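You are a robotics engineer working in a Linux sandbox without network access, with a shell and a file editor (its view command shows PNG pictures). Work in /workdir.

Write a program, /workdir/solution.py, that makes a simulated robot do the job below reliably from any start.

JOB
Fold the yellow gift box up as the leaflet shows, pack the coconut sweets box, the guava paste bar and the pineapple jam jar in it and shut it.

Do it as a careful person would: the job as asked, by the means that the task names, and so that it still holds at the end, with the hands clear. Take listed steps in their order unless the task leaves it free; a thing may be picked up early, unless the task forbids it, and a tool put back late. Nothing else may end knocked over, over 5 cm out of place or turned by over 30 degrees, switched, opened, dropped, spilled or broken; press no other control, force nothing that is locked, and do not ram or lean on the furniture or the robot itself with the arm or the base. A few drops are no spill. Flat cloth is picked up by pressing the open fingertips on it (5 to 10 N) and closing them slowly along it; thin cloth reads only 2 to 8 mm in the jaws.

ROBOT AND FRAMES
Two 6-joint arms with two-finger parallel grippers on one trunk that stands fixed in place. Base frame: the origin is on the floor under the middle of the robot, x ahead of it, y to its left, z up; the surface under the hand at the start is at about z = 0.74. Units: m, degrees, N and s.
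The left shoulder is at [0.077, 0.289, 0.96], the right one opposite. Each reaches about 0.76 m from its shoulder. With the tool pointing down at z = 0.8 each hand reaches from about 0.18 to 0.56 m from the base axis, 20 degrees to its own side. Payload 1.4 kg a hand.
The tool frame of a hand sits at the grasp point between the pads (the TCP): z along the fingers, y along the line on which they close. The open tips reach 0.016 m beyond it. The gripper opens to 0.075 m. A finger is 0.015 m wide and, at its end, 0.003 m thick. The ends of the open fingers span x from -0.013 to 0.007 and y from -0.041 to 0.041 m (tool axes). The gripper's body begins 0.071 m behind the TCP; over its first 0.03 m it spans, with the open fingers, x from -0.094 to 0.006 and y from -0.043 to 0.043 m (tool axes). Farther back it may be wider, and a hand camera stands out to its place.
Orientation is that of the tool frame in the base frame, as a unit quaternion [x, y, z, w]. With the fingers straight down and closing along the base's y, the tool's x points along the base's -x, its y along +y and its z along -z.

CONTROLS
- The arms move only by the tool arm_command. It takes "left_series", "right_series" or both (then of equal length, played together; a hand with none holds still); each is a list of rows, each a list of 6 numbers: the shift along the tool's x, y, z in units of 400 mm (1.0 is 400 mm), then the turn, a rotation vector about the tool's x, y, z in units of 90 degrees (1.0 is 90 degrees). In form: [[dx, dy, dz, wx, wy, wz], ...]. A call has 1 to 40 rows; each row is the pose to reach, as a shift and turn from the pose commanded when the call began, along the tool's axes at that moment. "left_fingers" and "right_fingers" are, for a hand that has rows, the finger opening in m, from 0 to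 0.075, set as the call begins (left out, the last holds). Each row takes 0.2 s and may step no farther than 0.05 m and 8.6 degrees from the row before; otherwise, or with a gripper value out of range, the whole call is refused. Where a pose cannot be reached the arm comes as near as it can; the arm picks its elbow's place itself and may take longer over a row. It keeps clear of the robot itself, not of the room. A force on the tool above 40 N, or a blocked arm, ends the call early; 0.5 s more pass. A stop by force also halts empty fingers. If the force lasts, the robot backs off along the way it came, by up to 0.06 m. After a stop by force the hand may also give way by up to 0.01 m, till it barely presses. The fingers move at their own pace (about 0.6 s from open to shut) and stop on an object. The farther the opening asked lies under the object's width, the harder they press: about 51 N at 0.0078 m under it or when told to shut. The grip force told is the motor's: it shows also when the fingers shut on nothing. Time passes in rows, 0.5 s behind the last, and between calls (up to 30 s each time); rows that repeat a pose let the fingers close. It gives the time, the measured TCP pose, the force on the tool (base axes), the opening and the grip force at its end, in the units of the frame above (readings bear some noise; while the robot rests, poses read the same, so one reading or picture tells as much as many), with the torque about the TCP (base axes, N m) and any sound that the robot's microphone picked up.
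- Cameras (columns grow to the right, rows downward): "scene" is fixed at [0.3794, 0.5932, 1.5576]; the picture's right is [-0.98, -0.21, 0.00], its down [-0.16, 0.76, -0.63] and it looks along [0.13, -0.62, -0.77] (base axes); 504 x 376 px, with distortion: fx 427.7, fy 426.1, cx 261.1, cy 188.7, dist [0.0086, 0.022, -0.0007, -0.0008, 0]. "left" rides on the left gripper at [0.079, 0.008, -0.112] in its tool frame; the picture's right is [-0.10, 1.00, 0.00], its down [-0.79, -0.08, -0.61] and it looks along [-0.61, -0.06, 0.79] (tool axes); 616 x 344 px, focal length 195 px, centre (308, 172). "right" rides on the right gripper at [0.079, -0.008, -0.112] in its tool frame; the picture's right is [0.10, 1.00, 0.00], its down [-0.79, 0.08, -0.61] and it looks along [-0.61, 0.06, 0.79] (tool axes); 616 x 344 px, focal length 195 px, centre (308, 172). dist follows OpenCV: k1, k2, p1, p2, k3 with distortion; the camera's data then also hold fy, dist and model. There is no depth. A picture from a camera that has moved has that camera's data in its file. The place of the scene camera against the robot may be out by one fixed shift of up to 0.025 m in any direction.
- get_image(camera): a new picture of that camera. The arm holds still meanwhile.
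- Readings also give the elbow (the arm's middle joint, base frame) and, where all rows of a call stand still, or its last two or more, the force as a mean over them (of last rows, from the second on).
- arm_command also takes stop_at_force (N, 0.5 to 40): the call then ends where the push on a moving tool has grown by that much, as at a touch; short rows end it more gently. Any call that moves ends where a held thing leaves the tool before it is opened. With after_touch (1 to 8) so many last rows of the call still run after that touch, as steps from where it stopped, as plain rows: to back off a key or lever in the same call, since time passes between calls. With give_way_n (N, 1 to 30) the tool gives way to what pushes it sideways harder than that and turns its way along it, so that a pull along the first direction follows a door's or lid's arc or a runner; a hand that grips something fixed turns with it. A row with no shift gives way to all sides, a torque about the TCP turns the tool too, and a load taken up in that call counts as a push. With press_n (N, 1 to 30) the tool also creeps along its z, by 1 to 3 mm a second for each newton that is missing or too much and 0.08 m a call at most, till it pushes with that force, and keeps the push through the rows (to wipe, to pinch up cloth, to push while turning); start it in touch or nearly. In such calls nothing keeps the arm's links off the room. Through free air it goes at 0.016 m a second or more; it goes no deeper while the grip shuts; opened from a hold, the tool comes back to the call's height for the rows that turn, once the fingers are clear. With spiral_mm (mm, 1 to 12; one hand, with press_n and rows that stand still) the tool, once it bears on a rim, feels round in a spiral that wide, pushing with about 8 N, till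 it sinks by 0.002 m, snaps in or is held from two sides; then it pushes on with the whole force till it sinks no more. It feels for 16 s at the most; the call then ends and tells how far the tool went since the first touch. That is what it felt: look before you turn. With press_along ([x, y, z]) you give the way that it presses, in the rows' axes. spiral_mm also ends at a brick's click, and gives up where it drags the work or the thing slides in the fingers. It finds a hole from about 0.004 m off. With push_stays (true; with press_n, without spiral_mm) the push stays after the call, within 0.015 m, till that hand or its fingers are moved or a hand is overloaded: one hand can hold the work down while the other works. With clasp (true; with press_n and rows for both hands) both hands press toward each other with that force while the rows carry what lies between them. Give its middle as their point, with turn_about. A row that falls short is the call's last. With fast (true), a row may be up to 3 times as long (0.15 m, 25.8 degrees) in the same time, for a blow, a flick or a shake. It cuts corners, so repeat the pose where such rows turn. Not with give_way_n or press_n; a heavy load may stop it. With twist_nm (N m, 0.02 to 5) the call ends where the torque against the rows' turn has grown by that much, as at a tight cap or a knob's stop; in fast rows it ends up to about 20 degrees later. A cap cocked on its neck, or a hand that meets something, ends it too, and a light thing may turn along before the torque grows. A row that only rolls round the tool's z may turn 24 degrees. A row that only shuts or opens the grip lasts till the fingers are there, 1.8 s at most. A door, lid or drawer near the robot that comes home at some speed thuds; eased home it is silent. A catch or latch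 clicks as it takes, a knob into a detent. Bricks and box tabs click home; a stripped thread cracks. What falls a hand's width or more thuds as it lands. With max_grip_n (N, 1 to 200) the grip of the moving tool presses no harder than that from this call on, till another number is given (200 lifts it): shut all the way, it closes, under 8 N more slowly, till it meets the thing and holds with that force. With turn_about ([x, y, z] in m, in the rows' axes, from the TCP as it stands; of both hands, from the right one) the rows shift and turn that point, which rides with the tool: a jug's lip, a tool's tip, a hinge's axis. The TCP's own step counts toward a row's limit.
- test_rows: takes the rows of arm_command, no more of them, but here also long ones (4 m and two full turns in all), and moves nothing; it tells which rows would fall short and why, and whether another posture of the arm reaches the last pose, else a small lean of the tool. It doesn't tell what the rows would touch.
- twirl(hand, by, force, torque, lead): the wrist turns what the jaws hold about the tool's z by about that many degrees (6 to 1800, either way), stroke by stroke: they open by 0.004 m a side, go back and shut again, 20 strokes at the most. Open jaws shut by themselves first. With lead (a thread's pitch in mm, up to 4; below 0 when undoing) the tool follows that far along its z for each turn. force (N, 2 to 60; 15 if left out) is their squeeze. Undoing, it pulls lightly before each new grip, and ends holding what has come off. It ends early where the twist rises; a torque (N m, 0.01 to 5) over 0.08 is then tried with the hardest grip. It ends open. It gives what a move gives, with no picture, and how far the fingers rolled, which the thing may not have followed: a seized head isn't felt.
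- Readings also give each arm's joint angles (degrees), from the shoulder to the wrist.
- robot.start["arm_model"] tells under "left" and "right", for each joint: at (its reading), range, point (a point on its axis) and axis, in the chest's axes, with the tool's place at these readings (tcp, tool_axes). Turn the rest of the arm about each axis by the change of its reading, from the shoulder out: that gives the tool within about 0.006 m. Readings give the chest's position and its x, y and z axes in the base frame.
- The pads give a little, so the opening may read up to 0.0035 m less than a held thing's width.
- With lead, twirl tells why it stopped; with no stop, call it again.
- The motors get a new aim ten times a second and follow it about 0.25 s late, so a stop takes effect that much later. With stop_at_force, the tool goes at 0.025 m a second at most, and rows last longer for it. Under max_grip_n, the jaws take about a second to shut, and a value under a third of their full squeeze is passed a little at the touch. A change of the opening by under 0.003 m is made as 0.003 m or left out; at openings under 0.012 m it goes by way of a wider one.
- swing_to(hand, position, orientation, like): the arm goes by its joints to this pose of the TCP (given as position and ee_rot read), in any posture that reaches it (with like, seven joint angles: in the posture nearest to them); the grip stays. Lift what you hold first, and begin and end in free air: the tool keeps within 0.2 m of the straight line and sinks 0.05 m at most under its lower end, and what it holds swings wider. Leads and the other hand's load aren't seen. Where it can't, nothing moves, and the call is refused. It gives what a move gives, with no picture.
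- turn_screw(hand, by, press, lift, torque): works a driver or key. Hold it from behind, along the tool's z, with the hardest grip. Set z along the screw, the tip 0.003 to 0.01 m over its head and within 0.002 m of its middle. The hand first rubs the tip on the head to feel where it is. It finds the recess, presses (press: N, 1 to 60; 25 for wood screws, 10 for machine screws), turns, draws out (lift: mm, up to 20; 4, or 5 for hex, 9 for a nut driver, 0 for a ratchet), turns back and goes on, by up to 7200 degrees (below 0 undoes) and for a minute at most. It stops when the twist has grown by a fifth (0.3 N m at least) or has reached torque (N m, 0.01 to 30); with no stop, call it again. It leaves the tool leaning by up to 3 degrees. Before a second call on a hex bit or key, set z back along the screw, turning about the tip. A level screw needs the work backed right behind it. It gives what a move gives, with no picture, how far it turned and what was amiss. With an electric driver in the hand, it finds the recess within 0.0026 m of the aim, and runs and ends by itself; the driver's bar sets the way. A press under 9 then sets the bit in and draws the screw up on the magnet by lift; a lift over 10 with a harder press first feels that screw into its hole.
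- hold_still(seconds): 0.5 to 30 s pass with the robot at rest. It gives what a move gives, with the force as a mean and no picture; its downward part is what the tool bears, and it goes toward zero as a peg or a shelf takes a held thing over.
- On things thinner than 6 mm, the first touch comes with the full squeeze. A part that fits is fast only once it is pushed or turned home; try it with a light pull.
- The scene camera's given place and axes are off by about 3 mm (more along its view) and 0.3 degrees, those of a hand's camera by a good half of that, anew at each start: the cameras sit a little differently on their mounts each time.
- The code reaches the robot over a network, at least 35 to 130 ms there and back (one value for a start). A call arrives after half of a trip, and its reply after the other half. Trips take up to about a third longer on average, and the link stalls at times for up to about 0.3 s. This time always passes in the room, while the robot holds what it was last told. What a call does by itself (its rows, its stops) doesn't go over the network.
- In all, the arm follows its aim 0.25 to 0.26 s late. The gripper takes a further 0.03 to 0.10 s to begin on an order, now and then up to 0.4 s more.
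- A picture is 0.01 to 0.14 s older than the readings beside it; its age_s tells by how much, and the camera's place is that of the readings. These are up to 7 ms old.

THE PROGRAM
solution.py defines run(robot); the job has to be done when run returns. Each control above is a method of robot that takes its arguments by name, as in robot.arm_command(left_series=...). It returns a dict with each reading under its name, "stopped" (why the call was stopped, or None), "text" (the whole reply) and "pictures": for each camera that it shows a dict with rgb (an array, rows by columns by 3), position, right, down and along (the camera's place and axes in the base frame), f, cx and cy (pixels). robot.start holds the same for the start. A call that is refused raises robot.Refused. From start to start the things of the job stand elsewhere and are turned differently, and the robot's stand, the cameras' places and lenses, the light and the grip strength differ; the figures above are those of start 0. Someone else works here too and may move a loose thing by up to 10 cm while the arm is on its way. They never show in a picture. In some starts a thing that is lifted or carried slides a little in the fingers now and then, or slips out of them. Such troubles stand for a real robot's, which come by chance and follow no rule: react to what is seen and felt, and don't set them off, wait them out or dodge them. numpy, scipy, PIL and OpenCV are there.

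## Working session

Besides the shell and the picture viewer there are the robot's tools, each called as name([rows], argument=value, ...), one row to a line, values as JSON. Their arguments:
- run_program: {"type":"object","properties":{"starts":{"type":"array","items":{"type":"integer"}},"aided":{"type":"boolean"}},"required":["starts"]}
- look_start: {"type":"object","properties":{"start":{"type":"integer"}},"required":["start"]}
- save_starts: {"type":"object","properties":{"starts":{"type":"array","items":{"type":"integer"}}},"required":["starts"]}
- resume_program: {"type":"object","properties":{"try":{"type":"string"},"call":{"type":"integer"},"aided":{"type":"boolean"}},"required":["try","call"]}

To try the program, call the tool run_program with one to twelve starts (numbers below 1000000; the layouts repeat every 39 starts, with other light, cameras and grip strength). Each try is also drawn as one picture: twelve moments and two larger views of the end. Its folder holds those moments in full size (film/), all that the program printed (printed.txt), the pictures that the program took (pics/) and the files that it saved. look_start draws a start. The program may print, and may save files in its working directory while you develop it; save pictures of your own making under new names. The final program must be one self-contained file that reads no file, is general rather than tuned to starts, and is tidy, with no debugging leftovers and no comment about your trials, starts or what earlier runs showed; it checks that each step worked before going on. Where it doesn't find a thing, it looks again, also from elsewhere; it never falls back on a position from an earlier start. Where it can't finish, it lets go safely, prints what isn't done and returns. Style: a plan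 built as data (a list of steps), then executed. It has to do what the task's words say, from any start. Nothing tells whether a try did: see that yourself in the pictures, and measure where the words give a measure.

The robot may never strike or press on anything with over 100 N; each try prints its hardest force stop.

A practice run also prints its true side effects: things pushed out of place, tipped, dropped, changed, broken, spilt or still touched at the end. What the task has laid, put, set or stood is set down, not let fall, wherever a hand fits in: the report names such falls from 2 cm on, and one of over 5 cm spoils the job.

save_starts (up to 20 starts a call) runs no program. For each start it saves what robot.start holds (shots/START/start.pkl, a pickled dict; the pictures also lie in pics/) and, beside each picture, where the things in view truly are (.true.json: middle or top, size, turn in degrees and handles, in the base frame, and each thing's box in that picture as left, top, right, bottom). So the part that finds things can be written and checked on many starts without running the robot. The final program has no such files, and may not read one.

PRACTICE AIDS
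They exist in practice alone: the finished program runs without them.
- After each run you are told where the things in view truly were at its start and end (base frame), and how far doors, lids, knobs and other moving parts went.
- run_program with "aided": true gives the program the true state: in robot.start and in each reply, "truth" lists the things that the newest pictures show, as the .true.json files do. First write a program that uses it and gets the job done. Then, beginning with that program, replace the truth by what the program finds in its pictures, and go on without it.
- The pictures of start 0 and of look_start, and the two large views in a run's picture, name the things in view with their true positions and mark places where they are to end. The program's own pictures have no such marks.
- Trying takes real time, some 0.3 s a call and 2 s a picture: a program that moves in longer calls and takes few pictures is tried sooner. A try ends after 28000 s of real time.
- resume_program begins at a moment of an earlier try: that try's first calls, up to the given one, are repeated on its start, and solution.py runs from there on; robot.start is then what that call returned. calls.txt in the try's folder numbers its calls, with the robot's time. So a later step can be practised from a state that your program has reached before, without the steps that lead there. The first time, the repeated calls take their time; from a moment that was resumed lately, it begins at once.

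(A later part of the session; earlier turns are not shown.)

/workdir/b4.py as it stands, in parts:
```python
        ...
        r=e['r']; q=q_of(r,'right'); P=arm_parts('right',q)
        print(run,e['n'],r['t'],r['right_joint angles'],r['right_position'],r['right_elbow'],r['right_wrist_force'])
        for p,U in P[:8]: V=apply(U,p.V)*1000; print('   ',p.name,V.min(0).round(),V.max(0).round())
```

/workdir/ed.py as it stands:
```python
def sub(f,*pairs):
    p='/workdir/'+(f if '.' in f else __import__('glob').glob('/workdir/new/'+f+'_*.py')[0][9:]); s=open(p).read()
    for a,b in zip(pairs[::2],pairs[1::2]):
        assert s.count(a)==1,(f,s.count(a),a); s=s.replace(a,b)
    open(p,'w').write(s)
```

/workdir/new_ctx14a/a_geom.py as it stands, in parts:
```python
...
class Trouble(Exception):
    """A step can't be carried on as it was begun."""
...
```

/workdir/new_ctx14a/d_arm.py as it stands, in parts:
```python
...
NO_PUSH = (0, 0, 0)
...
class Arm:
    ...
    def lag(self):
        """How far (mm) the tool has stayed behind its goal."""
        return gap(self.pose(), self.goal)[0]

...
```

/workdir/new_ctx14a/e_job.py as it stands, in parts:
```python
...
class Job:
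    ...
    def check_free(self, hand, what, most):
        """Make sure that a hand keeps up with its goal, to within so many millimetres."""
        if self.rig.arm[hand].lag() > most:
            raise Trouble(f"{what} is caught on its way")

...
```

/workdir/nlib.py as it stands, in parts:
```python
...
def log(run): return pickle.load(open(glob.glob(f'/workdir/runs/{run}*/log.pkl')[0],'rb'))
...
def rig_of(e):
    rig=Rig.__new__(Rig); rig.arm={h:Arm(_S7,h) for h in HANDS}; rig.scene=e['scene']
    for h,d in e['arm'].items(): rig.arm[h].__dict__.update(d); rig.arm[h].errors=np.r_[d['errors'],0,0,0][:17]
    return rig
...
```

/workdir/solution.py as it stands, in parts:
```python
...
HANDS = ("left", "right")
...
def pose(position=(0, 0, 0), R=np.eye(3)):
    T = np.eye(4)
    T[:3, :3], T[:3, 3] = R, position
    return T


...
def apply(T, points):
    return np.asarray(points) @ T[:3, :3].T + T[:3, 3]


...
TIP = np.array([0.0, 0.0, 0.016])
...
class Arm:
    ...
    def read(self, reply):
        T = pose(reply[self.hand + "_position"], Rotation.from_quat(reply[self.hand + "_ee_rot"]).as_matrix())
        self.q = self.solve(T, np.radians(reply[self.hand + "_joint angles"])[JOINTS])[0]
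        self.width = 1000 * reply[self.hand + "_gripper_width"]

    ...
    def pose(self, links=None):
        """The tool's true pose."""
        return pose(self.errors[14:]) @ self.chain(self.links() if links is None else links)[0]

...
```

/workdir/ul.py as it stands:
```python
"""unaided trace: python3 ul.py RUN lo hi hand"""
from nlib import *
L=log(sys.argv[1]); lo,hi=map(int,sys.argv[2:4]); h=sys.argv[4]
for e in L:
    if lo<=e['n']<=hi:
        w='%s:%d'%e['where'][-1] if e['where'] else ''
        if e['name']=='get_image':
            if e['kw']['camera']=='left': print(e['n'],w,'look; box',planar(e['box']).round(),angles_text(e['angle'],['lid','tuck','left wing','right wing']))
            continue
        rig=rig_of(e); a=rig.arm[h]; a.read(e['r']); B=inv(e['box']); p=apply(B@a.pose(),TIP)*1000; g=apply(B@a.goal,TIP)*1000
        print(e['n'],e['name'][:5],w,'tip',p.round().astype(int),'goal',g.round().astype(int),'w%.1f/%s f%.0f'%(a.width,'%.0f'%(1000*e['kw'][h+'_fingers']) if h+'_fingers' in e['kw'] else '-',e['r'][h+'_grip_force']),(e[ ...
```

View /workdir/runs/110_start257/film.png

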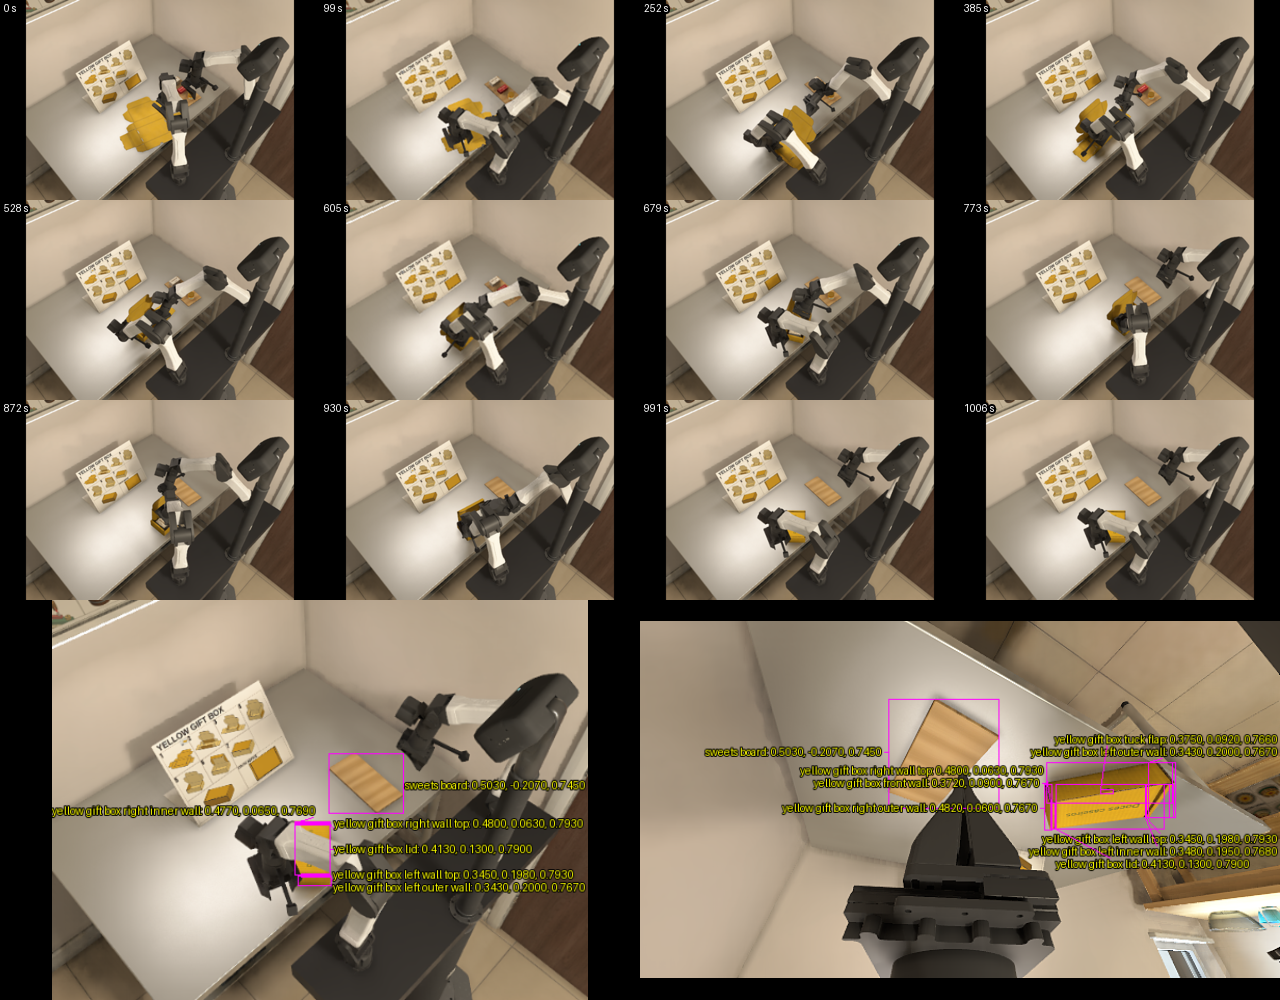

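```bash
cd /workdir; cat > y7.py <<'E'
from nlib import *
import re
src=open('solution.py').read().split('\n')
for d in sorted(glob.glob('runs/110_*'))+sorted(glob.glob('runs/105_*')):
    L=pickle.load(open(d+'/log.pkl','rb')); out=[]; back=[]
    for e in L:
        if e['name']=='get_image' or not e['where']: continue
        f=e['where'][-1][0]
        if e['step']==1 and f=='start_front':
            for h in HANDS:
                if e['arm'][h]['push'][2]<-12: out.append('%s%.0f'%(h[0],norm(e['r'][h+'_wrist_force'])))
        if e['step']==3 and f=='raise_back' and norm(e['arm']['right']['push'])>4:
            rig=rig_of(e); a=rig.arm['right']; a.read(e['r']); p=apply(inv(e['box'])@a.pose(),TIP)*1000
            back.append('(%d,%d)%.0f'%(p[0],p[2],norm(e['r']['right_wrist_force'])))
    print(d[-3:],' '.join(out),'|',' '.join(back))
E
python3 y7.py; ls runs | grep -E "^08[2-6]" | head -20; cat lu.py
```

```text
253 r16 r16 r11 r16 r15 r15 r15 r18 | (14,48)11 (8,43)4 (3,38)9 (1,35)16 (-2,29)11
254 l12 l9 l14 l13 l14 l14 l13 l15 | (14,47)12 (9,41)4 (3,36)9 (1,32)15 (-1,28)11
255 l13 l6 l3 l13 l14 l14 l14 l14 | (12,46)9 (8,41)4 (5,36)8 (2,32)15 (-1,26)10
256 l15 l13 l10 l13 l14 l13 l15 l15 | (11,49)8 (9,43)6 (4,37)8 (0,32)15 (-3,26)11
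257 r16 r17 r12 r15 r4 r16 r17 r14 r15 r14 r17 | (15,48)13 (7,43)5 (2,38)10 (0,34)16 (-3,28)10
258 l16 l10 l8 l13 l15 l14 l14 l14 | (12,47)10 (9,40)5 (4,34)8 (3,31)13 (1,28)10
259 l5 l10 l15 l13 l14 l14 l13 l17 | (11,48)10 (8,43)4 (3,38)9 (1,33)15 (-2,27)11
260 l14 l10 l11 l14 l13 l15 l15 l14 | (11,47)10 (9,40)4 (2,37)9 (1,33)16 (-2,27)11
261 r16 r8 r10 r16 r14 r16 r16 r17 | (12,48)11 (15,23)2 (18,4)1 (12,48)12 (10,37)4 (7,31)8 (6,28)13 (4,25)10
262 l13 l7 l16 l16 l14 l15 l15 l21 | (13,49)11 (10,41)5 (7,34)8 (2,31)14 (0,27)11
263 l16 l11 l16 l15 l13 l14 l13 l12 | (12,46)11 (10,40)6 (4,34)9 (1,31)13 (-1,26)11
264 r15 r16 r13 r16 r16 r16 r16 r21 | (13,48)11 (8,41)5 (3,38)9 (0,34)15 (-4,29)11
241 l12 l10 l17 l14 l14 l15 l16 l15 | (13,47)9 (9,41)4 (5,37)8 (-1,33)15 (-4,28)11
242 l14 l10 l11 l16 l15 l15 l14 l16 | (12,45)10 (11,39)5 (8,32)9 (4,29)13 (1,24)10
243 l17 l9 l18 l15 l14 l14 l13 l20 | (11,47)10 (9,40)5 (6,34)9 (4,30)14 (1,26)10
244 l11 l15 l17 l16 l15 l14 l15 l16 | (12,48)11 (9,41)5 (3,36)8 (1,32)14 (-2,28)11
245 l16 l10 l16 l14 l15 l15 l15 l20 | (13,47)11 (10,40)6 (5,35)8 (3,31)15 (0,26)11
246 r16 r16 r12 r16 r15 r15 r15 r19 | (14,47)12 (8,42)5 (3,38)9 (1,34)15 (-2,29)11
247 l4 l9 l8 l14 l14 l15 l14 l12 | (11,50)10 (8,42)4 (2,37)9 (0,33)15 (-3,28)11
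248 l13 l9 l9 l13 l15 l14 l14 l16 | (11,47)9 (10,39)5 (5,33)7 (1,26)13 (0,23)11
249 l15 l9 l10 l13 l12 l13 l13 l13 | (12,48)11 (9,41)5 (4,37)8 (1,32)15 (-2,27)11
250 r15 r17 r16 r17 r15 r14 r14 r17 | (13,48)11 (9,42)4 (4,36)8 (2,32)15 (-1,27)12
251 l15 l9 l7 l13 l13 l13 l13 l13 | (11,49)11 (8,43)5 (2,40)9 (-2,36)14 (-5,29)10
252 l6 l10 l16 l15 l15 l15 l14 l19 | (12,50)9 (9,42)4 (4,37)8 (3,33)14 (-1,27)11
082_start117
082_start118
082_start139
082_start155
083_start120
083_start121
083_start122
083_start123
083_start125
083_start126
084_start123
085_start123
086_start125
086_start15
086_start16
086_start17
086_start29
"""python3 lu.py RUN n1,n2: show the pictures of the looks that begin at calls n with the estimate made from them"""
from nlib import *
L={e['n']:e for e in log(sys.argv[1])}; ims=[]
for n in map(int,sys.argv[2].split(',')):
    after=L.get(n+3,L[n]); 
    for k in (n,n+1,n+2):
        v=view_of(L[k]); ims.append(overlay(v,after['box'],after['angle'],1,str(k)) if len(sys.argv)<4 else v.picture['rgb'])
sheet(ims)
```

```bash
cd /workdir; cat ngeo.py | head -70; python3 lu.py 110_start261 160 raw; cat > y8.py <<'E'
from nlib import *
for run,lo,hi in (('110_start257',59,67),('110_start253',55,80)):
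  for e in log(run):
    if lo<=e['n']<=hi and e['name']!='get_image': print(e['n'],e['where'][-1],np.round(e['r']['right_wrist_force']),np.round(e['r']['right_ft_torque'],2),np.round(e['r']['right_joint angles']),np.round(e['r']['right_elbow'],3),e['r']['text'][:150].replace('\n',' ') if e['r']['stopped'] else '')
E
python3 y8.py
```

```text
"""offline collision model for the new sources"""
from nlib import *
src=open('/workdir/geo.py').read()
src=src[src.index('from scipy.spatial import'):src.index('def q_of')].replace("(*p,z) for p in P for z in (0,CARD)]),.003) for n,P in POLY.items()","(*p,z) for p in P.outline for z in (0,CARD)])/1000,.003) for n,P in PANELS.items()")
src=src.replace('def cyl','def cyl').replace('HAND=','HANDP=').replace('HAND[h]','HANDP[h]')
exec(src)
_G=pickle.load(open('/workdir/goods.pkl','rb'))
GOODP=[(Part(n,np.concatenate([v for k,v in _G if (k=='sweets board')==(n=='board')]),.02),np.eye(4)) for n in ('board','goods')]
def verts(P): return np.concatenate([apply(U,p.V) for p,U in P])
def bodyx(P):
    V=np.concatenate([apply(U,p.P) for p,U in P]); return V[V[:,2]<.88,0].min(initial=1)
def lowest(parts): return min(apply(U,p.V)[:,2].min() if p.name!='finger' else 9 for p,U in parts)
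def ik(h,T):
    a=ARM[h]; r=a.solve(T,a.q0)
    return r if r[1]>0 else max(r,a.solve(T,np.radians([30*SIGN[h],50,60,40,90,0])),key=lambda x:x[1])
def draw(P,B,ang,eye=(-.1,-.5,.45),f=800,size=(500,380)):
    at=B[:3,3]+[0,0,.07]
    return render([(TAB,(200,200,200)),(box_parts(B,ang),(240,190,40))]+[(P[h],(110,110,150) if h=='left' else (110,150,110)) for h in P],at+B[:3,:3]@eye,at,f=f,size=size)
59 ('start_front', 1008) [1. 0. 1.] [-0.03  0.02  0.04] [ 69.  51.   0.  89.  15. 111. -15.] [ 0.14 -0.09  1.13] 
60 ('start_front', 1009) [-1. -0.  2.] [-0.05 -0.02 -0.01] [ 69.  52.   0.  89.  13. 112. -15.] [ 0.14 -0.09  1.12] 
61 ('start_front', 1010) [-3.  1. 16.] [-0.19 -0.6  -0.02] [ 69.  53.   0.  90.  12. 112. -15.] [ 0.14 -0.09  1.12] 
62 ('start_front', 1011) [-1. -1. 17.] [-0.14 -0.56  0.03] [ 69.  53.   0.  90.  12. 114. -16.] [ 0.14 -0.09  1.12] 
63 ('start_front', 1015) [-3.  0. 12.] [-0.26 -0.62  0.  ] [ 63.  51.   0.  86.  20.  97. -15.] [ 0.16 -0.1   1.13] 
64 ('start_front', 1015) [-3. -3. 14.] [-0.11 -0.6   0.22] [ 57.  52.   0.  80.  27.  82. -15.] [ 0.18 -0.11  1.12] 
65 ('start_front', 1015) [ 1. -0.  4.] [-0.07 -0.2   0.02] [ 51.  58.   0.  70.  37.  64. -16.] [ 0.21 -0.11  1.1 ] t: 111.7 left_position: [0.2923, 0.3403, 0.9523] left_ee_rot: [0.191, 0.978, -0.028, 0.081] left_wrist_force: [0.3, -0.4, 0.1] left_ft_torque: [-0.01,
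66 ('start_front', 1015) [-0. -0.  2.] [-0.04 -0.19  0.  ] [ 51.  58.   0.  70.  37.  64. -16.] [ 0.21 -0.11  1.1 ] 
67 ('withdraw', 861) [-3. -2.  0.] [-0.02 -0.03 -0.02] [ 51.  58.   0.  70.  38.  63. -16.] [ 0.21 -0.11  1.1 ] 
58 ('start_front', 997) [1. 0. 0.] [ 0.03  0.05 -0.04] [ 14.  -4.   0. 115.  54.  89.  -6.] [ 0.06 -0.3   1.22] 
59 ('start_front', 997) [ 1. -0.  0.] [0.04 0.01 0.  ] [ 14.  -4.   0. 115.  54.  89.  -6.] [ 0.06 -0.3   1.22] 
60 ('start_front', 997) [0. 0. 1.] [0.03 0.05 0.  ] [ 14.  -4.   0. 115.  54.  89.  -6.] [ 0.06 -0.3   1.22] 
61 ('start_front', 997) [1. 1. 1.] [0.04 0.02 0.02] [ 14.  -4.   0. 115.  54.  89.  -6.] [ 0.06 -0.3   1.22] 
62 ('start_front', 997) [1. 0. 1.] [-0.04  0.02  0.  ] [ 14.  -4.   0. 115.  54.  89.  -6.] [ 0.06 -0.3   1.22] 
66 ('start_front', 1006) [1. 0. 1.] [0.05 0.   0.01] [ 14.  -4.   0. 115.  54.  89.  -6.] [ 0.06 -0.3   1.22] 
67 ('start_front', 1007) [-1. -2.  1.] [-0.02  0.03 -0.03] [ 64.  39.   0.  96.  18.  96. -20.] [ 0.14 -0.13  1.17] 
71 ('start_front', 1008) [0. 0. 2.] [-0.02  0.02 -0.01] [ 67.  45.   0. 101.   4. 104. -20.] [ 0.14 -0.11  1.15] 
72 ('start_front', 1009) [-1. -2.  2.] [-0.04 -0.02 -0.02] [ 66.  47.   0. 101.   2. 105. -21.] [ 0.15 -0.1   1.14] 
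73 ('start_front', 1010) [-4. -1. 15.] [-0.13 -0.58 -0.04] [ 66.  48.   0. 101.   2. 104. -21.] [ 0.15 -0.1   1.14] 
74 ('start_front', 1011) [-2. -2. 15.] [-0.14 -0.52  0.03] [ 66.  48.   0. 100.   2. 107. -21.] [ 0.15 -0.1   1.14] 
75 ('start_front', 1015) [-3.  1. 11.] [-0.16 -0.59 -0.03] [ 60.  47.   0.  95.  13.  91. -20.] [ 0.17 -0.12  1.14] 
76 ('start_front', 1015) [-3. -1. 15.] [-0.14 -0.66  0.04] [ 55.  49.   0.  86.  24.  76. -20.] [ 0.19 -0.12  1.13] 
77 ('start_front', 1015) [-2. -1. 15.] [-0.05 -0.41  0.04] [ 48.  57.   0.  71.  40.  57. -21.] [ 0.22 -0.12  1.1 ] 
78 ('start_front', 1015) [-2.  0. 15.] [ 0.01 -0.22  0.04] [ 43.  73.   0.  45.  63.  41. -25.] [ 0.26 -0.12  1.03] 
79 ('start_front', 1016) [-2.  0. 15.] [ 0.05 -0.19  0.07] [ 43.  73.   0.  45.  63.  41. -25.] [ 0.26 -0.12  1.03] 
80 ('start_front', 1017) [ 0.  0. 18.] [-0.08 -0.3   0.02] [ 43.  73.   0.  45.  64.  38. -24.] [ 0.26 -0.12  1.04] 
```

View /workdir/v/a.png

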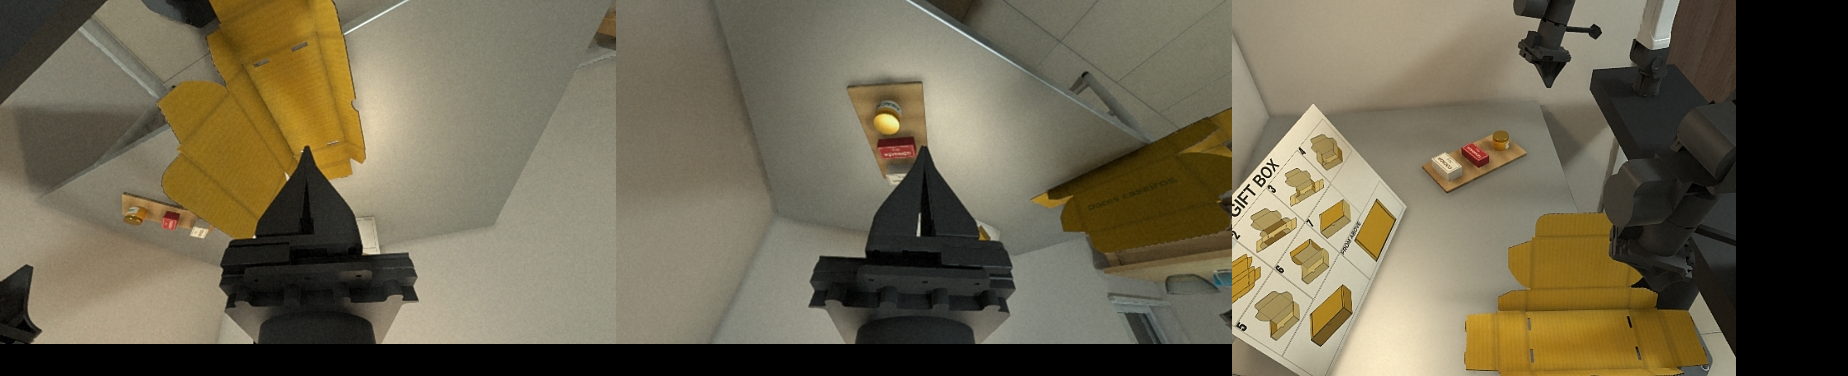

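```bash
cd /workdir; for r in 086_start15 086_start17 083_start121; do echo $r; python3 tr.py $r 100 200 back,lid,Lbe,Rbe | grep raise_back | tail -11 | cut -c1-190; done; python3 ul.py 110_start261 150 151 left;  python3 ul.py 110_start261 195 196 left
```

```text
086_start15
158 raise_back:1014:988 r(53,0,68)e(-1,0,3)a1 w0.0 box+1,+3,+0 back96 lid1 Lbe0 Rbe0  
159 raise_back:1014:988 r(32,0,62)e(-1,0,2)a1 w0.0 box+1,+3,+0 back114 lid1 Lbe0 Rbe0  
160 raise_back:1014:988 r(12,0,52)e(-4,0,2)a2 w0.0 box+1,+3,+0 back132 lid1 Lbe-0 Rbe0  
161 raise_back:1014:988 r(11,0,49)e(1,0,5)a0 w0.0 box+1,+3,+0 back135 lid-2 Lbe-1 Rbe-1  
162 raise_back:1015 l(-174,0,73)e(1,0,-2)a0 w0.0 r(10,-1,40)e(0,-1,-4)a1 w0.0 box-14,+2,+0 back131 lid0 Lbe-1 Rbe-1  
163 raise_back:1018:988 r(6,-1,34)e(0,-1,-5)a0 w0.0 box-17,+2,-1 back137 lid1 Lbe-2 Rbe-2  
164 raise_back:1018:988 r(5,-1,30)e(2,-1,-5)a1 w0.0 box-17,+2,-1 back140 lid1 Lbe-5 Rbe-5  
165 raise_back:1019 r(1,-1,25)e(-2,-1,-9)a1 w0.0 box-17,+2,-1 back147 lid1 Lbe-26 Rbe-26  
166 raise_back:1020:988 r(13,-2,31)e(2,-2,-13)a2 w0.0 box-17,+2,-1 back135 lid1 Lbe-12 Rbe-12  
167 raise_back:1021 r(84,-2,51)e(4,-2,-9)a1 w0.0 box-17,+2,-1 back87 lid0 Lbe-12 Rbe-12  
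168 raise_back:1022 r(185,2,134)e(-1,2,2)a1 w0.0 box-17,+2,-1 back87 lid0 Lbe-12 Rbe-12  
086_start17
146 raise_back:1014:988 r(52,-1,69)e(-2,-1,4)a1 w0.0 box+2,+2,+0 back95 lid5 Lbe0 Rbe1  
147 raise_back:1014:988 r(33,1,61)e(0,1,1)a1 w0.0 box+2,+2,+0 back113 lid5 Lbe0 Rbe1  
148 raise_back:1014:988 r(14,1,52)e(-3,1,2)a2 w0.0 box+2,+2,+0 back131 lid4 Lbe-0 Rbe0  
149 raise_back:1014:988 r(12,2,49)e(2,2,5)a0 w0.0 box+2,+2,+0 back135 lid-1 Lbe-1 Rbe-1  
150 raise_back:1015 l(-175,1,74)e(0,1,-1)a0 w0.0 r(9,0,42)e(-1,0,-2)a1 w0.0 box-10,+0,+1 back134 lid4 Lbe-1 Rbe-1  
151 raise_back:1018:988 r(3,0,37)e(-3,0,-2)a1 w0.0 box-15,+0,+0 back138 lid4 Lbe-2 Rbe-2  
152 raise_back:1018:988 r(-1,-3,33)e(-3,-3,-2)a1 w0.0 box-16,+0,+0 back141 lid5 Lbe-6 Rbe-6  
153 raise_back:1019 r(-4,-3,28)e(-6,-3,-7)a1 w0.0 box-16,+0,+0 back148 lid5 Lbe-28 Rbe-28  
154 raise_back:1020:988 r(7,-2,40)e(-3,-2,-4)a1 w0.0 box-11,-2,+0 back137 lid5 Lbe-13 Rbe-13  
155 raise_back:1021 r(83,-1,53)e(3,-1,-7)a1 w0.0 box-11,-2,+0 back88 lid4 Lbe-13 Rbe-13  
156 raise_back:1022 r(184,3,133)e(-3,3,2)a1 w0.0 box-11,-2,+0 back88 lid4 Lbe-13 Rbe-13  
083_start121
149 raise_back:1009:983 r(54,0,66)e(0,0,2)a1 w0.0 box-1,+4,+0 back94 lid1 Lbe0 Rbe0  
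150 raise_back:1009:983 r(33,1,60)e(1,1,1)a1 w0.0 box-1,+4,+0 back113 lid1 Lbe0 Rbe0  
151 raise_back:1009:983 r(15,1,51)e(-2,1,0)a2 w0.0 box-1,+4,+0 back133 lid1 Lbe-0 Rbe0  
152 raise_back:1009:983 r(13,0,47)e(3,0,3)a0 w0.0 box-1,+4,+0 back135 lid-3 Lbe-1 Rbe-1  
153 raise_back:1010 l(-173,0,73)e(2,0,-2)a0 w0.0 r(10,-1,41)e(0,-1,-3)a1 w0.0 box-16,+3,-1 back131 lid0 Lbe-1 Rbe-1  
154 raise_back:1013:983 r(7,-2,35)e(1,-2,-4)a0 w0.0 box-17,+3,-1 back137 lid1 Lbe-2 Rbe-2  
155 raise_back:1013:983 r(4,-3,32)e(1,-3,-2)a1 w0.0 box-17,+3,-1 back140 lid1 Lbe-5 Rbe-5  
156 raise_back:1014 r(0,-3,27)e(-2,-3,-7)a0 w0.0 box-18,+3,-1 back148 lid1 Lbe-28 Rbe-28  
157 raise_back:1015:983 r(12,-3,34)e(2,-3,-10)a1 w0.0 box-18,+3,-1 back134 lid1 Lbe-13 Rbe-13  
158 raise_back:1016 r(85,-2,53)e(4,-2,-7)a1 w0.0 box-18,+3,-1 back88 lid0 Lbe-13 Rbe-13  
159 raise_back:1017 r(184,0,134)e(-2,0,3)a1 w0.0 box-18,+3,-1 back88 lid0 Lbe-13 Rbe-13  
150 arm_c raise_back:1073 tip [-15   5  -1] goal [-13   3   3] w0.0/- f42 
151 arm_c raise_back:1075 tip [-176    0   74] goal [-175    0   75] w0.0/- f42 
195 arm_c raise_back:1073 tip [-16  -2   0] goal [-15  -2   3] w0.0/- f4 
196 arm_c raise_back:1075 tip [-176    1   74] goal [-175    0   75] w0.0/- f4 
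```

```bash
cd /workdir; grep -n check_free new/*.py; cat new/g_pack.py new/h_shut.py; head -40 new/a_geom.py
```

```text
new/e_job.py:36:    def check_free(self, hand, what, most):
new/f_fold.py:260:        job.check_free(side, "the side wall", 17)
# ------------------------------------------------------------------ packing

def over_box(job):
    return job.box @ poke((-45, 0, 130), 22, 0, 180)


def slot_of(job, good):
    return job.box @ shift(6, good.slot, CARD)


def is_packed(job, good, thing):
    """Whether a thing stands in the box with room left for the others and for the lid's flaps."""
    foot = 1000 * apply(inv(job.box) @ thing, foot_of(good)[0])
    return np.all(np.abs(foot[:, :2] - (5, 0)) < (52, 83)) and abs(foot[:, 1].mean() - good.slot) < 12


def find(job, good):
    """Look for a thing from above: on the board, around it and in the box. Gives its pose and the view."""
    found = []
    for vantage, near, far in ((poke((500, -205, 885), 15, 10, -90), pose((0.51, -0.21, 0.75)), 170),
                               (poke((470, -90, 895), 15, 30, -90), pose((0.48, -0.06, 0.745)), 140),
                               (over_box(job), job.box @ shift(z=CARD), 90),
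                               (poke((480, -290, 895), 22, -20, -90), pose((0.51, -0.24, 0.745)), 190)):
        job.travel("right", vantage, good.size[1] + 22)
        view = job.rig.view("right")
        found.append((*search_good(view, good, near, far), view))
        if found[-1][1] > SURE:
            break
    thing, score, view = max(found, key=lambda sight: sight[1])
    if score < LIKELY:
        raise Trouble(f"the {good.name} is nowhere to be seen")
    return thing, view


def on_good(thing, tilt=0):
    """Hand pose on a thing: leaning along it with the camera behind, so that it fits under the open lid."""
    return thing @ shift(z=11) @ pose(R=rot("x", tilt)) @ poke((8, 0, 0), 40, 0, 180)


def choose_grasp(job, good, thing):
    """The turn against a thing and the sideways tilt with which the hand best reaches it."""
    arm = job.rig.arm["right"]
    heading = planar(job.box)[2] if apply(inv(job.box), thing[:3, 3])[1] > -0.15 else 60
    turn = heading - planar(thing)[2]
    turn = turn if good is JAR else 180 * np.round(turn / 180)
    options = [(turn + flip + skew, tilt) for flip in (0, 180) for skew in (0, -6, 6) for tilt in range(-16, 17, 4)]
    options.sort(key=lambda o: abs(o[1]) + 1.3 * abs((o[0] - turn + 90) % 180 - 90) + abs(o[0] - turn) / 20)
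    for turn, tilt in options:
        if all(arm.reach(shift(z=z) @ on_good(thing @ pose(R=rot("z", turn)), tilt), arm.q0)[1] > 7 for z in (0, 60)):
            return pose(R=rot("z", turn)), tilt
    raise Trouble(f"the {good.name} is out of reach")


def is_held(job, good):
    return abs(job.rig.arm["right"].width - good.size[1]) <= 5


def move_good(job, good, path, **options):
    """Move a held thing, and make sure that it is still in the fingers."""
    job.move("right", path, load=good.size[1] - 5, **options)
    if not is_held(job, good):
        raise Trouble(f"the {good.name} is not held in the fingers")


def pick_up(job, good, thing, above):
    """Take a thing by its sides, after a second look from close by, and tell where it stood."""
    turn, tilt = choose_grasp(job, good, thing)
    job.travel("right", shift(-15, 0, 95) @ on_good(thing @ turn, tilt))
    job.move("right", shift(z=60) @ on_good(thing @ turn, tilt), hold=3)
    close = job.rig.view("right")
    (thing, score), (other, rival) = fit_tipped([above, close], good, thing), search_good(close, good, thing, 40)
    if score < LIKELY or gap(thing, other)[0] > 12 and rival > score + 0.1:
        raise Trouble(f"the {good.name} is no longer in its place")
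    job.move("right", shift(z=abs(tilt) / 5) @ on_good(thing @ turn, tilt), step=12, hold=2)
    job.stay("right", opening=0, hold=8, max_grip_n=22)
    move_good(job, good, shift(z=8) @ job.rig.arm["right"].goal, push=(0, 0, 0.8), step=2, hold=3)
    return thing


def bring_to_slot(job, good, outside):
    """Carry a held thing low to the box, lift it over the right wall and lower it into its place."""
    def carry(*spots, **options):
        move_good(job, good, [on_good(T) for T in spots], **options)

    move_good(job, good, (shift(-15, 0, 37) if outside else shift(z=4)) @ job.rig.arm["right"].goal, step=15, hold=2)
    if outside:
        carry(job.box @ shift(-20, -165, 52), hold=3)
        job.look()
        carry(job.box @ shift(-15, -140, 76), job.box @ shift(-12, -52, 76), job.box @ shift(-5, -52, 45), step=18)
        carry(job.box @ shift(0, -52, 18), step=12, hold=0)
    carry(shift(z=12) @ slot_of(job, good), step=18)
    carry(slot_of(job, good), push=(0, 0, -1), step=6, hold=2)


def set_down(job, good):
    """Lower a thing that is still held until it meets what lies under it."""
    arm = job.rig.arm["right"]
    arm.goal = arm.pose()
    while is_held(job, good) and arm.pose()[2, 3] < arm.goal[2, 3] + 0.008:
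        job.move("right", shift(z=-6) @ arm.goal, push=NO_PUSH, hold=2)


def pack(job, good):
    """Fetch a thing, set it down in the box and see that it stands in its place."""
    thing = pick_up(job, good, *find(job, good))
    try:
        bring_to_slot(job, good, apply(inv(job.box), thing[:3, 3])[1] < -0.1)
    except Trouble:
        set_down(job, good)
        raise
    job.stay("right", opening=good.size[1] + 8, push=NO_PUSH, hold=2)
    leaving = [slot_of(job, good) @ poke(at, 40, 0, 180) for at in ((3, 0, 40), (-20, 0, 90))]
    job.move("right", leaving + [over_box(job)], step=15, hold=3)
    job.look()
    thing, score = search_good(job.rig.view("right"), good, slot_of(job, good), 30)
    if score < LIKELY or not is_packed(job, good, thing):
        raise Trouble(f"the {good.name} is not in its place in the box")


# ------------------------------------------------------------------ shutting

def fold_tuck(job):
    """Pinch the tuck flap and roll it toward the front."""
    def at(angle, tilt=0, r=34):
        return job.crease("tuck") @ jaws(angle, r, -28, -28, -1, 0, angle + tilt)

    job.approach("right", lambda: at(job.angle["tuck"] + 5, 20, 72), 34)
    start, back = job.angle["tuck"] + 5, job.box[:3, 0]
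    job.move("right", at(start, 10), step=12)
    job.shut_on_card("right")
    job.angle["lid"] = 3
    job.move("right", [at(a) for a in np.linspace(start, 88, 6)[1:3]], push=back * 1.8)
    job.move("right", [at(a) for a in np.linspace(start, 88, 6)[3:]], push=back * 2.2, hold=2)
    job.rig.wait(15)
    job.move("right", [at(70), at(55)], push=NO_PUSH)
    job.stay("right", opening=26, hold=2)
    job.move("right", at(55, r=75), step=15)
    job.angle["tuck"] = 52
    job.look("tuck")


def on_lid(lid, r):
    """Point on the lid's outer face, in the box."""
    return np.array([57.5, 10, 53.4]) + r * way(90 + lid) + CARD / 2 * way(lid)


def on_tuck(lid, tuck, off=0):
    """Point on the tuck flap's outer face, in the box."""
    return on_lid(lid, 108.5) - CARD / 2 * way(lid) + 29 * way(90 + lid + tuck) + (CARD / 2 + off) * way(lid + tuck)


def straddle(job, near, far, lean=None, opening=None):
    """Hand pose and opening with one fingertip at a point and the other at, or toward, a point farther back."""
    span = far - near
    lean = np.degrees(np.arctan2(span[2], span[0])) if lean is None else lean
    opening = opening or norm(span)
    fingers = rot(way(lean), -np.interp(lean, (-24, 30), (22, 0))) @ way(lean - 90)
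    return job.box @ aim(near, fingers, (0, 1, 0), -opening / 2), opening


def moment(angle, rest):
    """What a crease takes to be bent to an angle (N mm)."""
    return min((3.7 if rest > 20 else 8) * (angle - rest) + 20, 130 + 0.5 * angle)


def shut_lid(job):
    """Squeeze the tuck flap against the lid, and swing both down till the flap is inside the front wall."""
    def wide(lid, tuck, lean=-24, off=0):
        return straddle(job, on_tuck(lid, tuck, off), on_lid(lid, 82.5), lean, 44)[0]

    job.approach("left", lambda: wide(job.angle["lid"], job.angle["tuck"], -5, 40), 44)
    start, rest, turn = job.angle["lid"], job.angle["tuck"], job.box[:3, :3]
    job.move("left", wide(start, rest, off=12))
    for lid, tuck in ((start, rest), (start + 3, max(rest, 70)), (start + 5, 88), (start + 5, 103)):
        lever = 29 * way(90 + lid + tuck)
        levers = np.array([lever, lever + 108.5 * way(90 + lid)])
        u, z = np.linalg.solve(np.c_[-levers[:, 2], levers[:, 0]], [moment(tuck, rest), moment(lid, start)])
        job.move("left", wide(lid, tuck), push=turn @ (u, 0, z), step=8)
    for lid, tuck, along in ((14, 112, 7), (14, 126, 8), (14, 140, 8),
                             (30, 140, 4.5), (45, 140, 3), (60, 140, 2), (72, 140, 1.5)):
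        swing = (lid > 14) * moment(lid, start) / 130
        lid = max(lid, start + 8)
        job.move("left", *straddle(job, on_tuck(lid, tuck), on_lid(lid, 82.5)),
                 turn @ (-along * way(90 + lid) - swing * way(lid)), step=8, max_grip_n=30)
        if job.rig.arm["left"].lag() > 22:
            job.move("left", *straddle(job, on_tuck(14, 126), on_lid(14, 82.5)), NO_PUSH, step=8)
            job.move("left", [wide(14, 103), wide(14, 80, off=12), wide(14, 50, -5, 40)], 44, step=8)
            raise Trouble("the lid is caught on its way")
    for u, z, lid, force in ((-40, 58, 75, 2), (-50, 60, 75, 2.2), (-62, 63, 76, 2.4), (-75, 66, 77, 2.6),
                             (-79, 62, 84, 3.5), (-80, 56, 91, 5), (-80, 56, 91, 9)):
        job.move("left", *straddle(job, np.array([u, 10, z]), on_lid(lid, 82.5)), (0, 0, -force), step=6)
    job.rig.wait(5)
    job.move("left", shift(z=70) @ job.rig.arm["left"].goal, push=NO_PUSH)
    job.angle.update(lid=89, tuck=90)
    job.park("left")
    job.look("lid")


def press_lid(job):
    """Press on the lid near its front edge with the fingertips."""
    def at(height):
        return job.box @ poke((-35, 0, height), 20, 0, 180)

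    job.approach("right", lambda: at(125), 0)
    job.move("right", at(65), hold=2)
    job.move("right", at(53), push=(0, 0, -7), step=1.2, hold=5)
    job.move("right", at(125), push=NO_PUSH)
    job.park("right")
    job.look("lid")


"""Folds a flat gift box with two arms, packs three sweets in it and shuts it.

Poses are 4 x 4 matrices in the base frame, in metres. The box's own frame has u toward the lid, v to its left
and z up; places on the box are written in millimetres and all angles in degrees.
"""
from collections import namedtuple
from contextlib import suppress

import cv2
import numpy as np
from numpy.linalg import inv, norm
from scipy.ndimage import map_coordinates
from scipy.optimize import least_squares
from scipy.spatial.transform import Rotation

HANDS = ("left", "right")
OTHER = {"left": "right", "right": "left"}
SIGN = {"left": 1, "right": -1}
TABLE = 0.74


class Trouble(Exception):
    """A step can't be carried on as it was begun."""


# ------------------------------------------------------------------ geometry

def unit(v):
    v = np.asarray(v, float)
    return v / (norm(v, axis=-1, keepdims=True) + 1e-12)


def cs(degrees):
    return np.cos(np.radians(degrees)), np.sin(np.radians(degrees))


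def way(degrees):
    """Direction in a frame's x-z plane."""
    return np.insert(cs(degrees), 1, 0)
```

```bash
cd /workdir; cat > y9.py <<'E'
from ed import sub
sub('e','''    def check_free(self, hand, what, most):
        """Make sure that a hand keeps up with its goal, to within so many millimetres."""
        if self.rig.arm[hand].lag() > most:
            raise Trouble(f"{what} is caught on its way")
''','''    def check_course(self, hand, most, complaint):
        """Make sure that a hand is at its goal, to within so many millimetres."""
        if self.rig.arm[hand].lag() > most:
            raise Trouble(complaint)
''')
sub('f','''job.check_free(side, "the side wall", 17)''','''job.check_course(side, 17, "the side wall is caught on its way")''',
'''*over_front], push=NO_PUSH, step=15)
''','''*over_front], push=NO_PUSH, step=15)
    job.check_course("right", 14, "the blank has slid from under the fingers")
''')
E
python3 y9.py; cat > y10.py <<'E'
from nlib import *
out=[]
for d in sorted(glob.glob('runs/110_*')+glob.glob('runs/105_*')+glob.glob('runs/104_*')):
    L=pickle.load(open(d+'/log.pkl','rb'))
    for e in L:
        if e['step']==3 and e['name']=='arm_command' and 4<norm(e['arm']['right']['push'])<5 and norm(e['arm']['left']['push'])==0:
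            rig=rig_of(e); a=rig.arm['right']; a.read(e['r']); out.append('%s:%.0f'%(d[-3:],a.lag()))
print(' '.join(out))
E
python3 y10.py; cat nmk; ./nmk "last=3,run='110_start261',first=3"
```

```text
231:3 232:2 233:1 234:2 235:4 236:5 237:19 237:1 238:4 239:3 240:2 241:4 242:5 243:4 244:3 245:3 246:3 247:2 248:4 249:3 250:4 251:2 252:2 253:2 254:3 255:3 256:1 257:3 258:4 259:2 260:4 261:21 261:6 262:3 263:4 264:3
#!/bin/bash
# ./nmk "last=3,run='070_start1',first=2" : dev build;  ./nmk final : tidy build
cd /workdir
if [ "$1" = final ]; then cat new/[a-y]_*.py > solution.py; else (cat new/*.py $2; echo "def run(robot): dev_run(robot,$1)") > solution.py; fi
python3 -m py_compile solution.py; date
python3 - "$1" <<'P'
import sys,re,pickle
m=re.search(r"run='(\w+)',first=(\d+)",sys.argv[1])
if m: print('resume',m[1],pickle.load(open(f'/workdir/runs/{m[1]}/marks.pkl','rb'))[int(m[2])][0])
P
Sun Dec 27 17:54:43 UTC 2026
resume 110_start261 109
```

resume_program(try="110_start261", call=109, aided=true)

```text
start 261: the program ran to its end; ended at 254 s after 51 calls; force stops 0; side effects: none; picture: runs/111_start261/film.png
truly, at the start (base frame, m): yellow gift box middle [0.459, 0.102, 0.741], turned -95.0 degrees; coconut sweets box middle [0.598, -0.167, 0.765], turned -58.0 degrees; yellow gift box inside top [0.463, 0.101, 0.743], turned -95.0 degrees; guava paste bar middle [0.524, -0.208, 0.762], turned -58.0 degrees; pineapple jam jar middle [0.452, -0.249, 0.769], turned -61.0 degrees; yellow gift box front wall middle [0.377, 0.11, 0.741], turned to 0.0 degrees (shut 90.0, open 0.0); yellow gift box right front ear middle [0.367, -0.01, 0.741], turned to -0.0 degrees (shut 90.0, open 0.0); yellow gift box right inner wall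 middle [0.442, -0.079, 0.741], turned to 0.0 degrees (shut 90.0, open 0.0); yellow gift box right wall top middle [0.444, -0.05, 0.741], turned to 0.0 degrees (shut 90.0, open 0.0); sweets board middle [0.524, -0.208, 0.745], turned -61.0 degrees; yellow gift box right outer wall middle [0.447, -0.022, 0.741], turned to -0.0 degrees (shut 90.0, open 0.0); yellow gift box left front ear middle [0.39, 0.228, 0.741], turned to -0.0 degrees (shut 90.0, open 0.0); yellow gift box right back ear middle [0.528, -0.025, 0.741], turned to 0.0 degrees (shut 90.0, open 0.0); yellow gift box left outer wall middle [0.47, 0.225, 0.741], turned to -0.0 degrees (shut 90.0, open 0.0); yellow gift box back wall middle [0.54, 0.094, 0.741], turned to -0.0 degrees (shut 90.0, open 0.0); yellow gift box left wall top middle [0.473, 0.254, 0.741], turned to 0.0 degrees (shut 90.0, open 0.0)
truly, at the end (base frame, m): yellow gift box middle [0.381, 0.268, 0.741], turned -180.0 degrees; coconut sweets box middle [0.598, -0.167, 0.765], turned -58.0 degrees; yellow gift box inside top [0.381, 0.264, 0.743], turned -180.0 degrees; guava paste bar middle [0.524, -0.208, 0.762], turned -58.0 degrees; pineapple jam jar middle [0.452, -0.249, 0.769], turned -61.0 degrees; yellow gift box front wall middle [0.381, 0.34, 0.762], turned to 52.6 degrees (shut 90.0, open 0.0); yellow gift box tuck flap middle [0.381, 0.203, 0.924], turned to 1.2 degrees (shut 90.0, open 0.0); yellow gift box lid middle [0.382, 0.206, 0.847], turned to 0.5 degrees (shut 90.0, open 0.0); yellow gift box left front ear middle [0.501, 0.339, 0.761], turned to 0.0 degrees (shut 90.0, open 0.0); yellow gift box right front ear middle [0.262, 0.339, 0.761], turned to 0.0 degrees (shut 90.0, open 0.0); yellow gift box left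 lid wing middle [0.487, 0.206, 0.849], turned to 0.0 degrees (shut 90.0, open 0.0); yellow gift box right lid wing middle [0.276, 0.206, 0.849], turned to 0.2 degrees (shut 90.0, open 0.0); yellow gift box back wall middle [0.382, 0.21, 0.767], turned to 86.9 degrees (shut 90.0, open 0.0); yellow gift box left outer wall middle [0.505, 0.268, 0.742], turned to 0.1 degrees (shut 90.0, open 0.0); yellow gift box right outer wall middle [0.257, 0.268, 0.741], turned to -0.5 degrees (shut 90.0, open 0.0); yellow gift box left back ear middle [0.501, 0.206, 0.765], turned to -10.9 degrees (shut 90.0, open 0.0)
truly, parts that move: yellow gift box front wall turns from 90 (shut) to 0 (open) degrees: 0 at the start, 0 to 95.2 on the way, 52.6 at the end; yellow gift box right front ear turns from 90 (shut) to 0 (open) degrees: -0 at the start, -0 to -0 on the way, 0 at the end; yellow gift box right inner wall turns from 90 (shut) to 0 (open) degrees: 0 at the start, 0 to 0 on the way, -0 at the end; yellow gift box right wall top turns from 90 (shut) to 0 (open) degrees: 0 at the start, 0 to 0 on the way, -0 at the end; yellow gift box right outer wall turns from 90 (shut) to 0 (open) degrees: -0 at the start, -0.5 to 0.9 on the way, -0.5 at the end; yellow gift box left front ear turns from 90 (shut) to 0 (open) degrees: -0 at the start, -0 to -0 on the way, 0 at the end; yellow gift box right back ear turns from 90 (shut) to 0 (open) degrees: 0 at the start, -24.4 to 0.4 on the way, -10.9 at the end; yellow gift box left outer wall turns from 90 (shut) to 0 (open) degrees: -0 at the start, -0 to 0.3 on the way, 0.1 at the end
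```

```bash
cd /workdir; head -8 runs/104_start237/detail.txt; cat runs/111_start261/detail.txt; python3 tr.py 111_start261 145 205 back,lid,Lbe,Rbe | grep -v look | cut -c1-170 | head -50
```

```text
0 ok n41 t70  
1 ok n85 t132  
2 ok n108 t163  
3 FAIL n168 t272  
3 ok n211 t342  
4 ok n228 t367  
5 ok n256 t408  
6 ok n272 t431  
  look 114 [-11.   5.   0.] 
  look 121 [-14.   1.   1.] 
  look 126 [-15.   1.   1.] 
  look 144 [-14.   5.   0.] 
  look 160 [-14.   3.   0.] 
3 ok n160 t254 (381,267,-89) front53 back87 Lbe-11
145 raise_back:1071 r(102,-4,46)e(0,-4,0)a1 w0.0 box+5,+14,+0 back59 lid1 Rbe0  
146 raise_back:1073:1046 r(74,-1,63)e(-2,-1,2)a1 w0.0 box+5,+14,+0 back78 lid1 Rbe0  
147 raise_back:1073:1046 r(52,-3,67)e(-2,-3,2)a1 w0.0 box+5,+14,+0 back96 lid1 Rbe0  
148 raise_back:1073:1046 r(32,-1,61)e(0,-1,1)a1 w0.0 box+5,+14,+0 back114 lid1 Lbe0 Rbe0  
149 raise_back:1073:1046 r(14,-1,52)e(-2,-1,2)a1 w0.0 box+5,+14,+0 back133 lid-0 Lbe-0 Rbe0  
150 raise_back:1073:1046 r(13,-1,48)e(3,-1,4)a0 w0.0 box+5,+14,+0 back136 lid-4 Lbe-1 Rbe-1  
151 raise_back:1075 l(-175,0,73)e(0,0,-2)a0 w0.0 r(10,-2,40)e(-1,-2,-4)a1 w0.0 box-13,+11,+0 back130 lid0 Lbe-1 Rbe-1  
152 raise_back:1078:1046 r(5,-2,35)e(-1,-2,-4)a0 w0.0 box-15,+11,+0 back137 lid1 Lbe-2 Rbe-2  
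153 raise_back:1078:1046 r(3,-3,31)e(0,-3,-4)a1 w0.0 box-15,+11,+0 back140 lid1 Lbe-5 Rbe-5  
154 raise_back:1079 r(0,-3,26)e(-3,-3,-8)a1 w0.0 box-15,+11,+0 back146 lid1 Lbe-24 Rbe-24  
155 raise_back:1080:1046 r(11,-4,32)e(1,-4,-12)a2 w0.0 box-15,+11,+0 back136 lid1 Lbe-11 Rbe-11  
156 raise_back:1081 r(84,-2,55)e(3,-2,-5)a1 w0.0 box-15,+11,+0 back87 lid0 Lbe-11 Rbe-11  
157 raise_back:1082 r(185,3,134)e(-2,3,3)a1 w0.0 box-16,+11,-1 back87 lid0 Lbe-11  
```

```bash
cd /workdir; ./nmk final; rm -rf new_ctx14b; cp -r new new_ctx14b; cp solution.py final_14b.py; wc solution.py; awk 'length>120' solution.py; grep -nE "open\(|pickle|truth|imwrite|spy|note\(|start [0-9]|TODO|debug" solution.py; sed -n 40,125p solution.py; python3 -c "import pyflakes" 2>&1 | tail -1
```

```text
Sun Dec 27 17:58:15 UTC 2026
 1575  9868 76550 solution.py


def spin(vector):
    return cv2.Rodrigues(np.array(vector, float))[0]


def rot(axis, degrees):
    axis = np.eye(3)["xyz".index(axis)] if isinstance(axis, str) else axis
    return spin(np.radians(degrees) * unit(axis))


def rotvec(R):
    return Rotation.from_matrix(R[:3, :3]).as_rotvec()


def pose(position=(0, 0, 0), R=np.eye(3)):
    T = np.eye(4)
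    T[:3, :3], T[:3, 3] = R, position
    return T


def shift(x=0, y=0, z=0):
    return pose(np.array([x, y, z]) / 1000)


def twist(x):
    return pose(x[:3], spin(x[3:6]))


def apply(T, points):
    return np.asarray(points) @ T[:3, :3].T + T[:3, 3]


def between(A, B, s):
    return pose(A[:3, 3] + s * (B[:3, 3] - A[:3, 3]), A[:3, :3] @ spin(s * rotvec(A[:3, :3].T @ B[:3, :3])))


def gap(A, B):
    """Distance (mm) and turn between two poses."""
    return 1000 * norm(A[:3, 3] - B[:3, 3]), np.degrees(norm(rotvec(A[:3, :3].T @ B[:3, :3])))


def place(x, y, yaw):
    """Pose of something that lies on the table."""
    return pose((x / 1000, y / 1000, TABLE), rot("z", yaw))


def planar(T):
    return np.array([1000 * T[0, 3], 1000 * T[1, 3], np.degrees(np.arctan2(T[1, 0], T[0, 0]))])


def aim(at, fingers, camera, side=0.0):
    """Hand pose with the fingertips at a place (mm). With side, it is the tip that lies so far along the tool's y."""
    z = unit(fingers)
    y = unit(np.cross(z, camera))
    R = np.stack([np.cross(y, z), y, z], 1)
    return pose((np.array(at) - R @ (0, side, 16)) / 1000, R)


def poke(at, lean, heading, camera):
    """Hand pose with the fingers leaning toward one heading and the camera standing out toward another."""
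    R = rot("z", heading) @ rot("y", -lean)
    return aim(at, R @ (0, 0, -1), R @ rot("z", camera - heading) @ (1, 0, 0))


def polar(r, angle, along=0.0, off=0.0):
    """Point in a crease's frame, on a flap that stands at an angle; off is toward the flap's outer face."""
    return r * way(angle) + off * way(angle - 90) + (0, along, 0)


def jaws(angle, r, along, slant=0.0, camera=1, off=0.0, tilt=None, side=0.0):
    """Hand pose in a crease's frame: the fingers lie in the flap's plane, or at tilt, and point at the crease."""
    R = rot("y", -(angle if tilt is None else tilt)) @ rot("z", slant)
    return aim(polar(r, angle, along, off), R @ (-1, 0, 0), R @ (0, camera, 0), side)


# ------------------------------------------------------------------ the blank

CARD = 2.7
CURLED, LOCKED = (55, 60), (83, 97)
Panel = namedtuple("Panel", "parent crease outward outline")


def cut_blank():
    """Every panel with its parent, a point on its crease, the way from there into it, and its outline."""
    def both_halves(half):
ModuleNotFoundError: No module named 'pyflakes'
```

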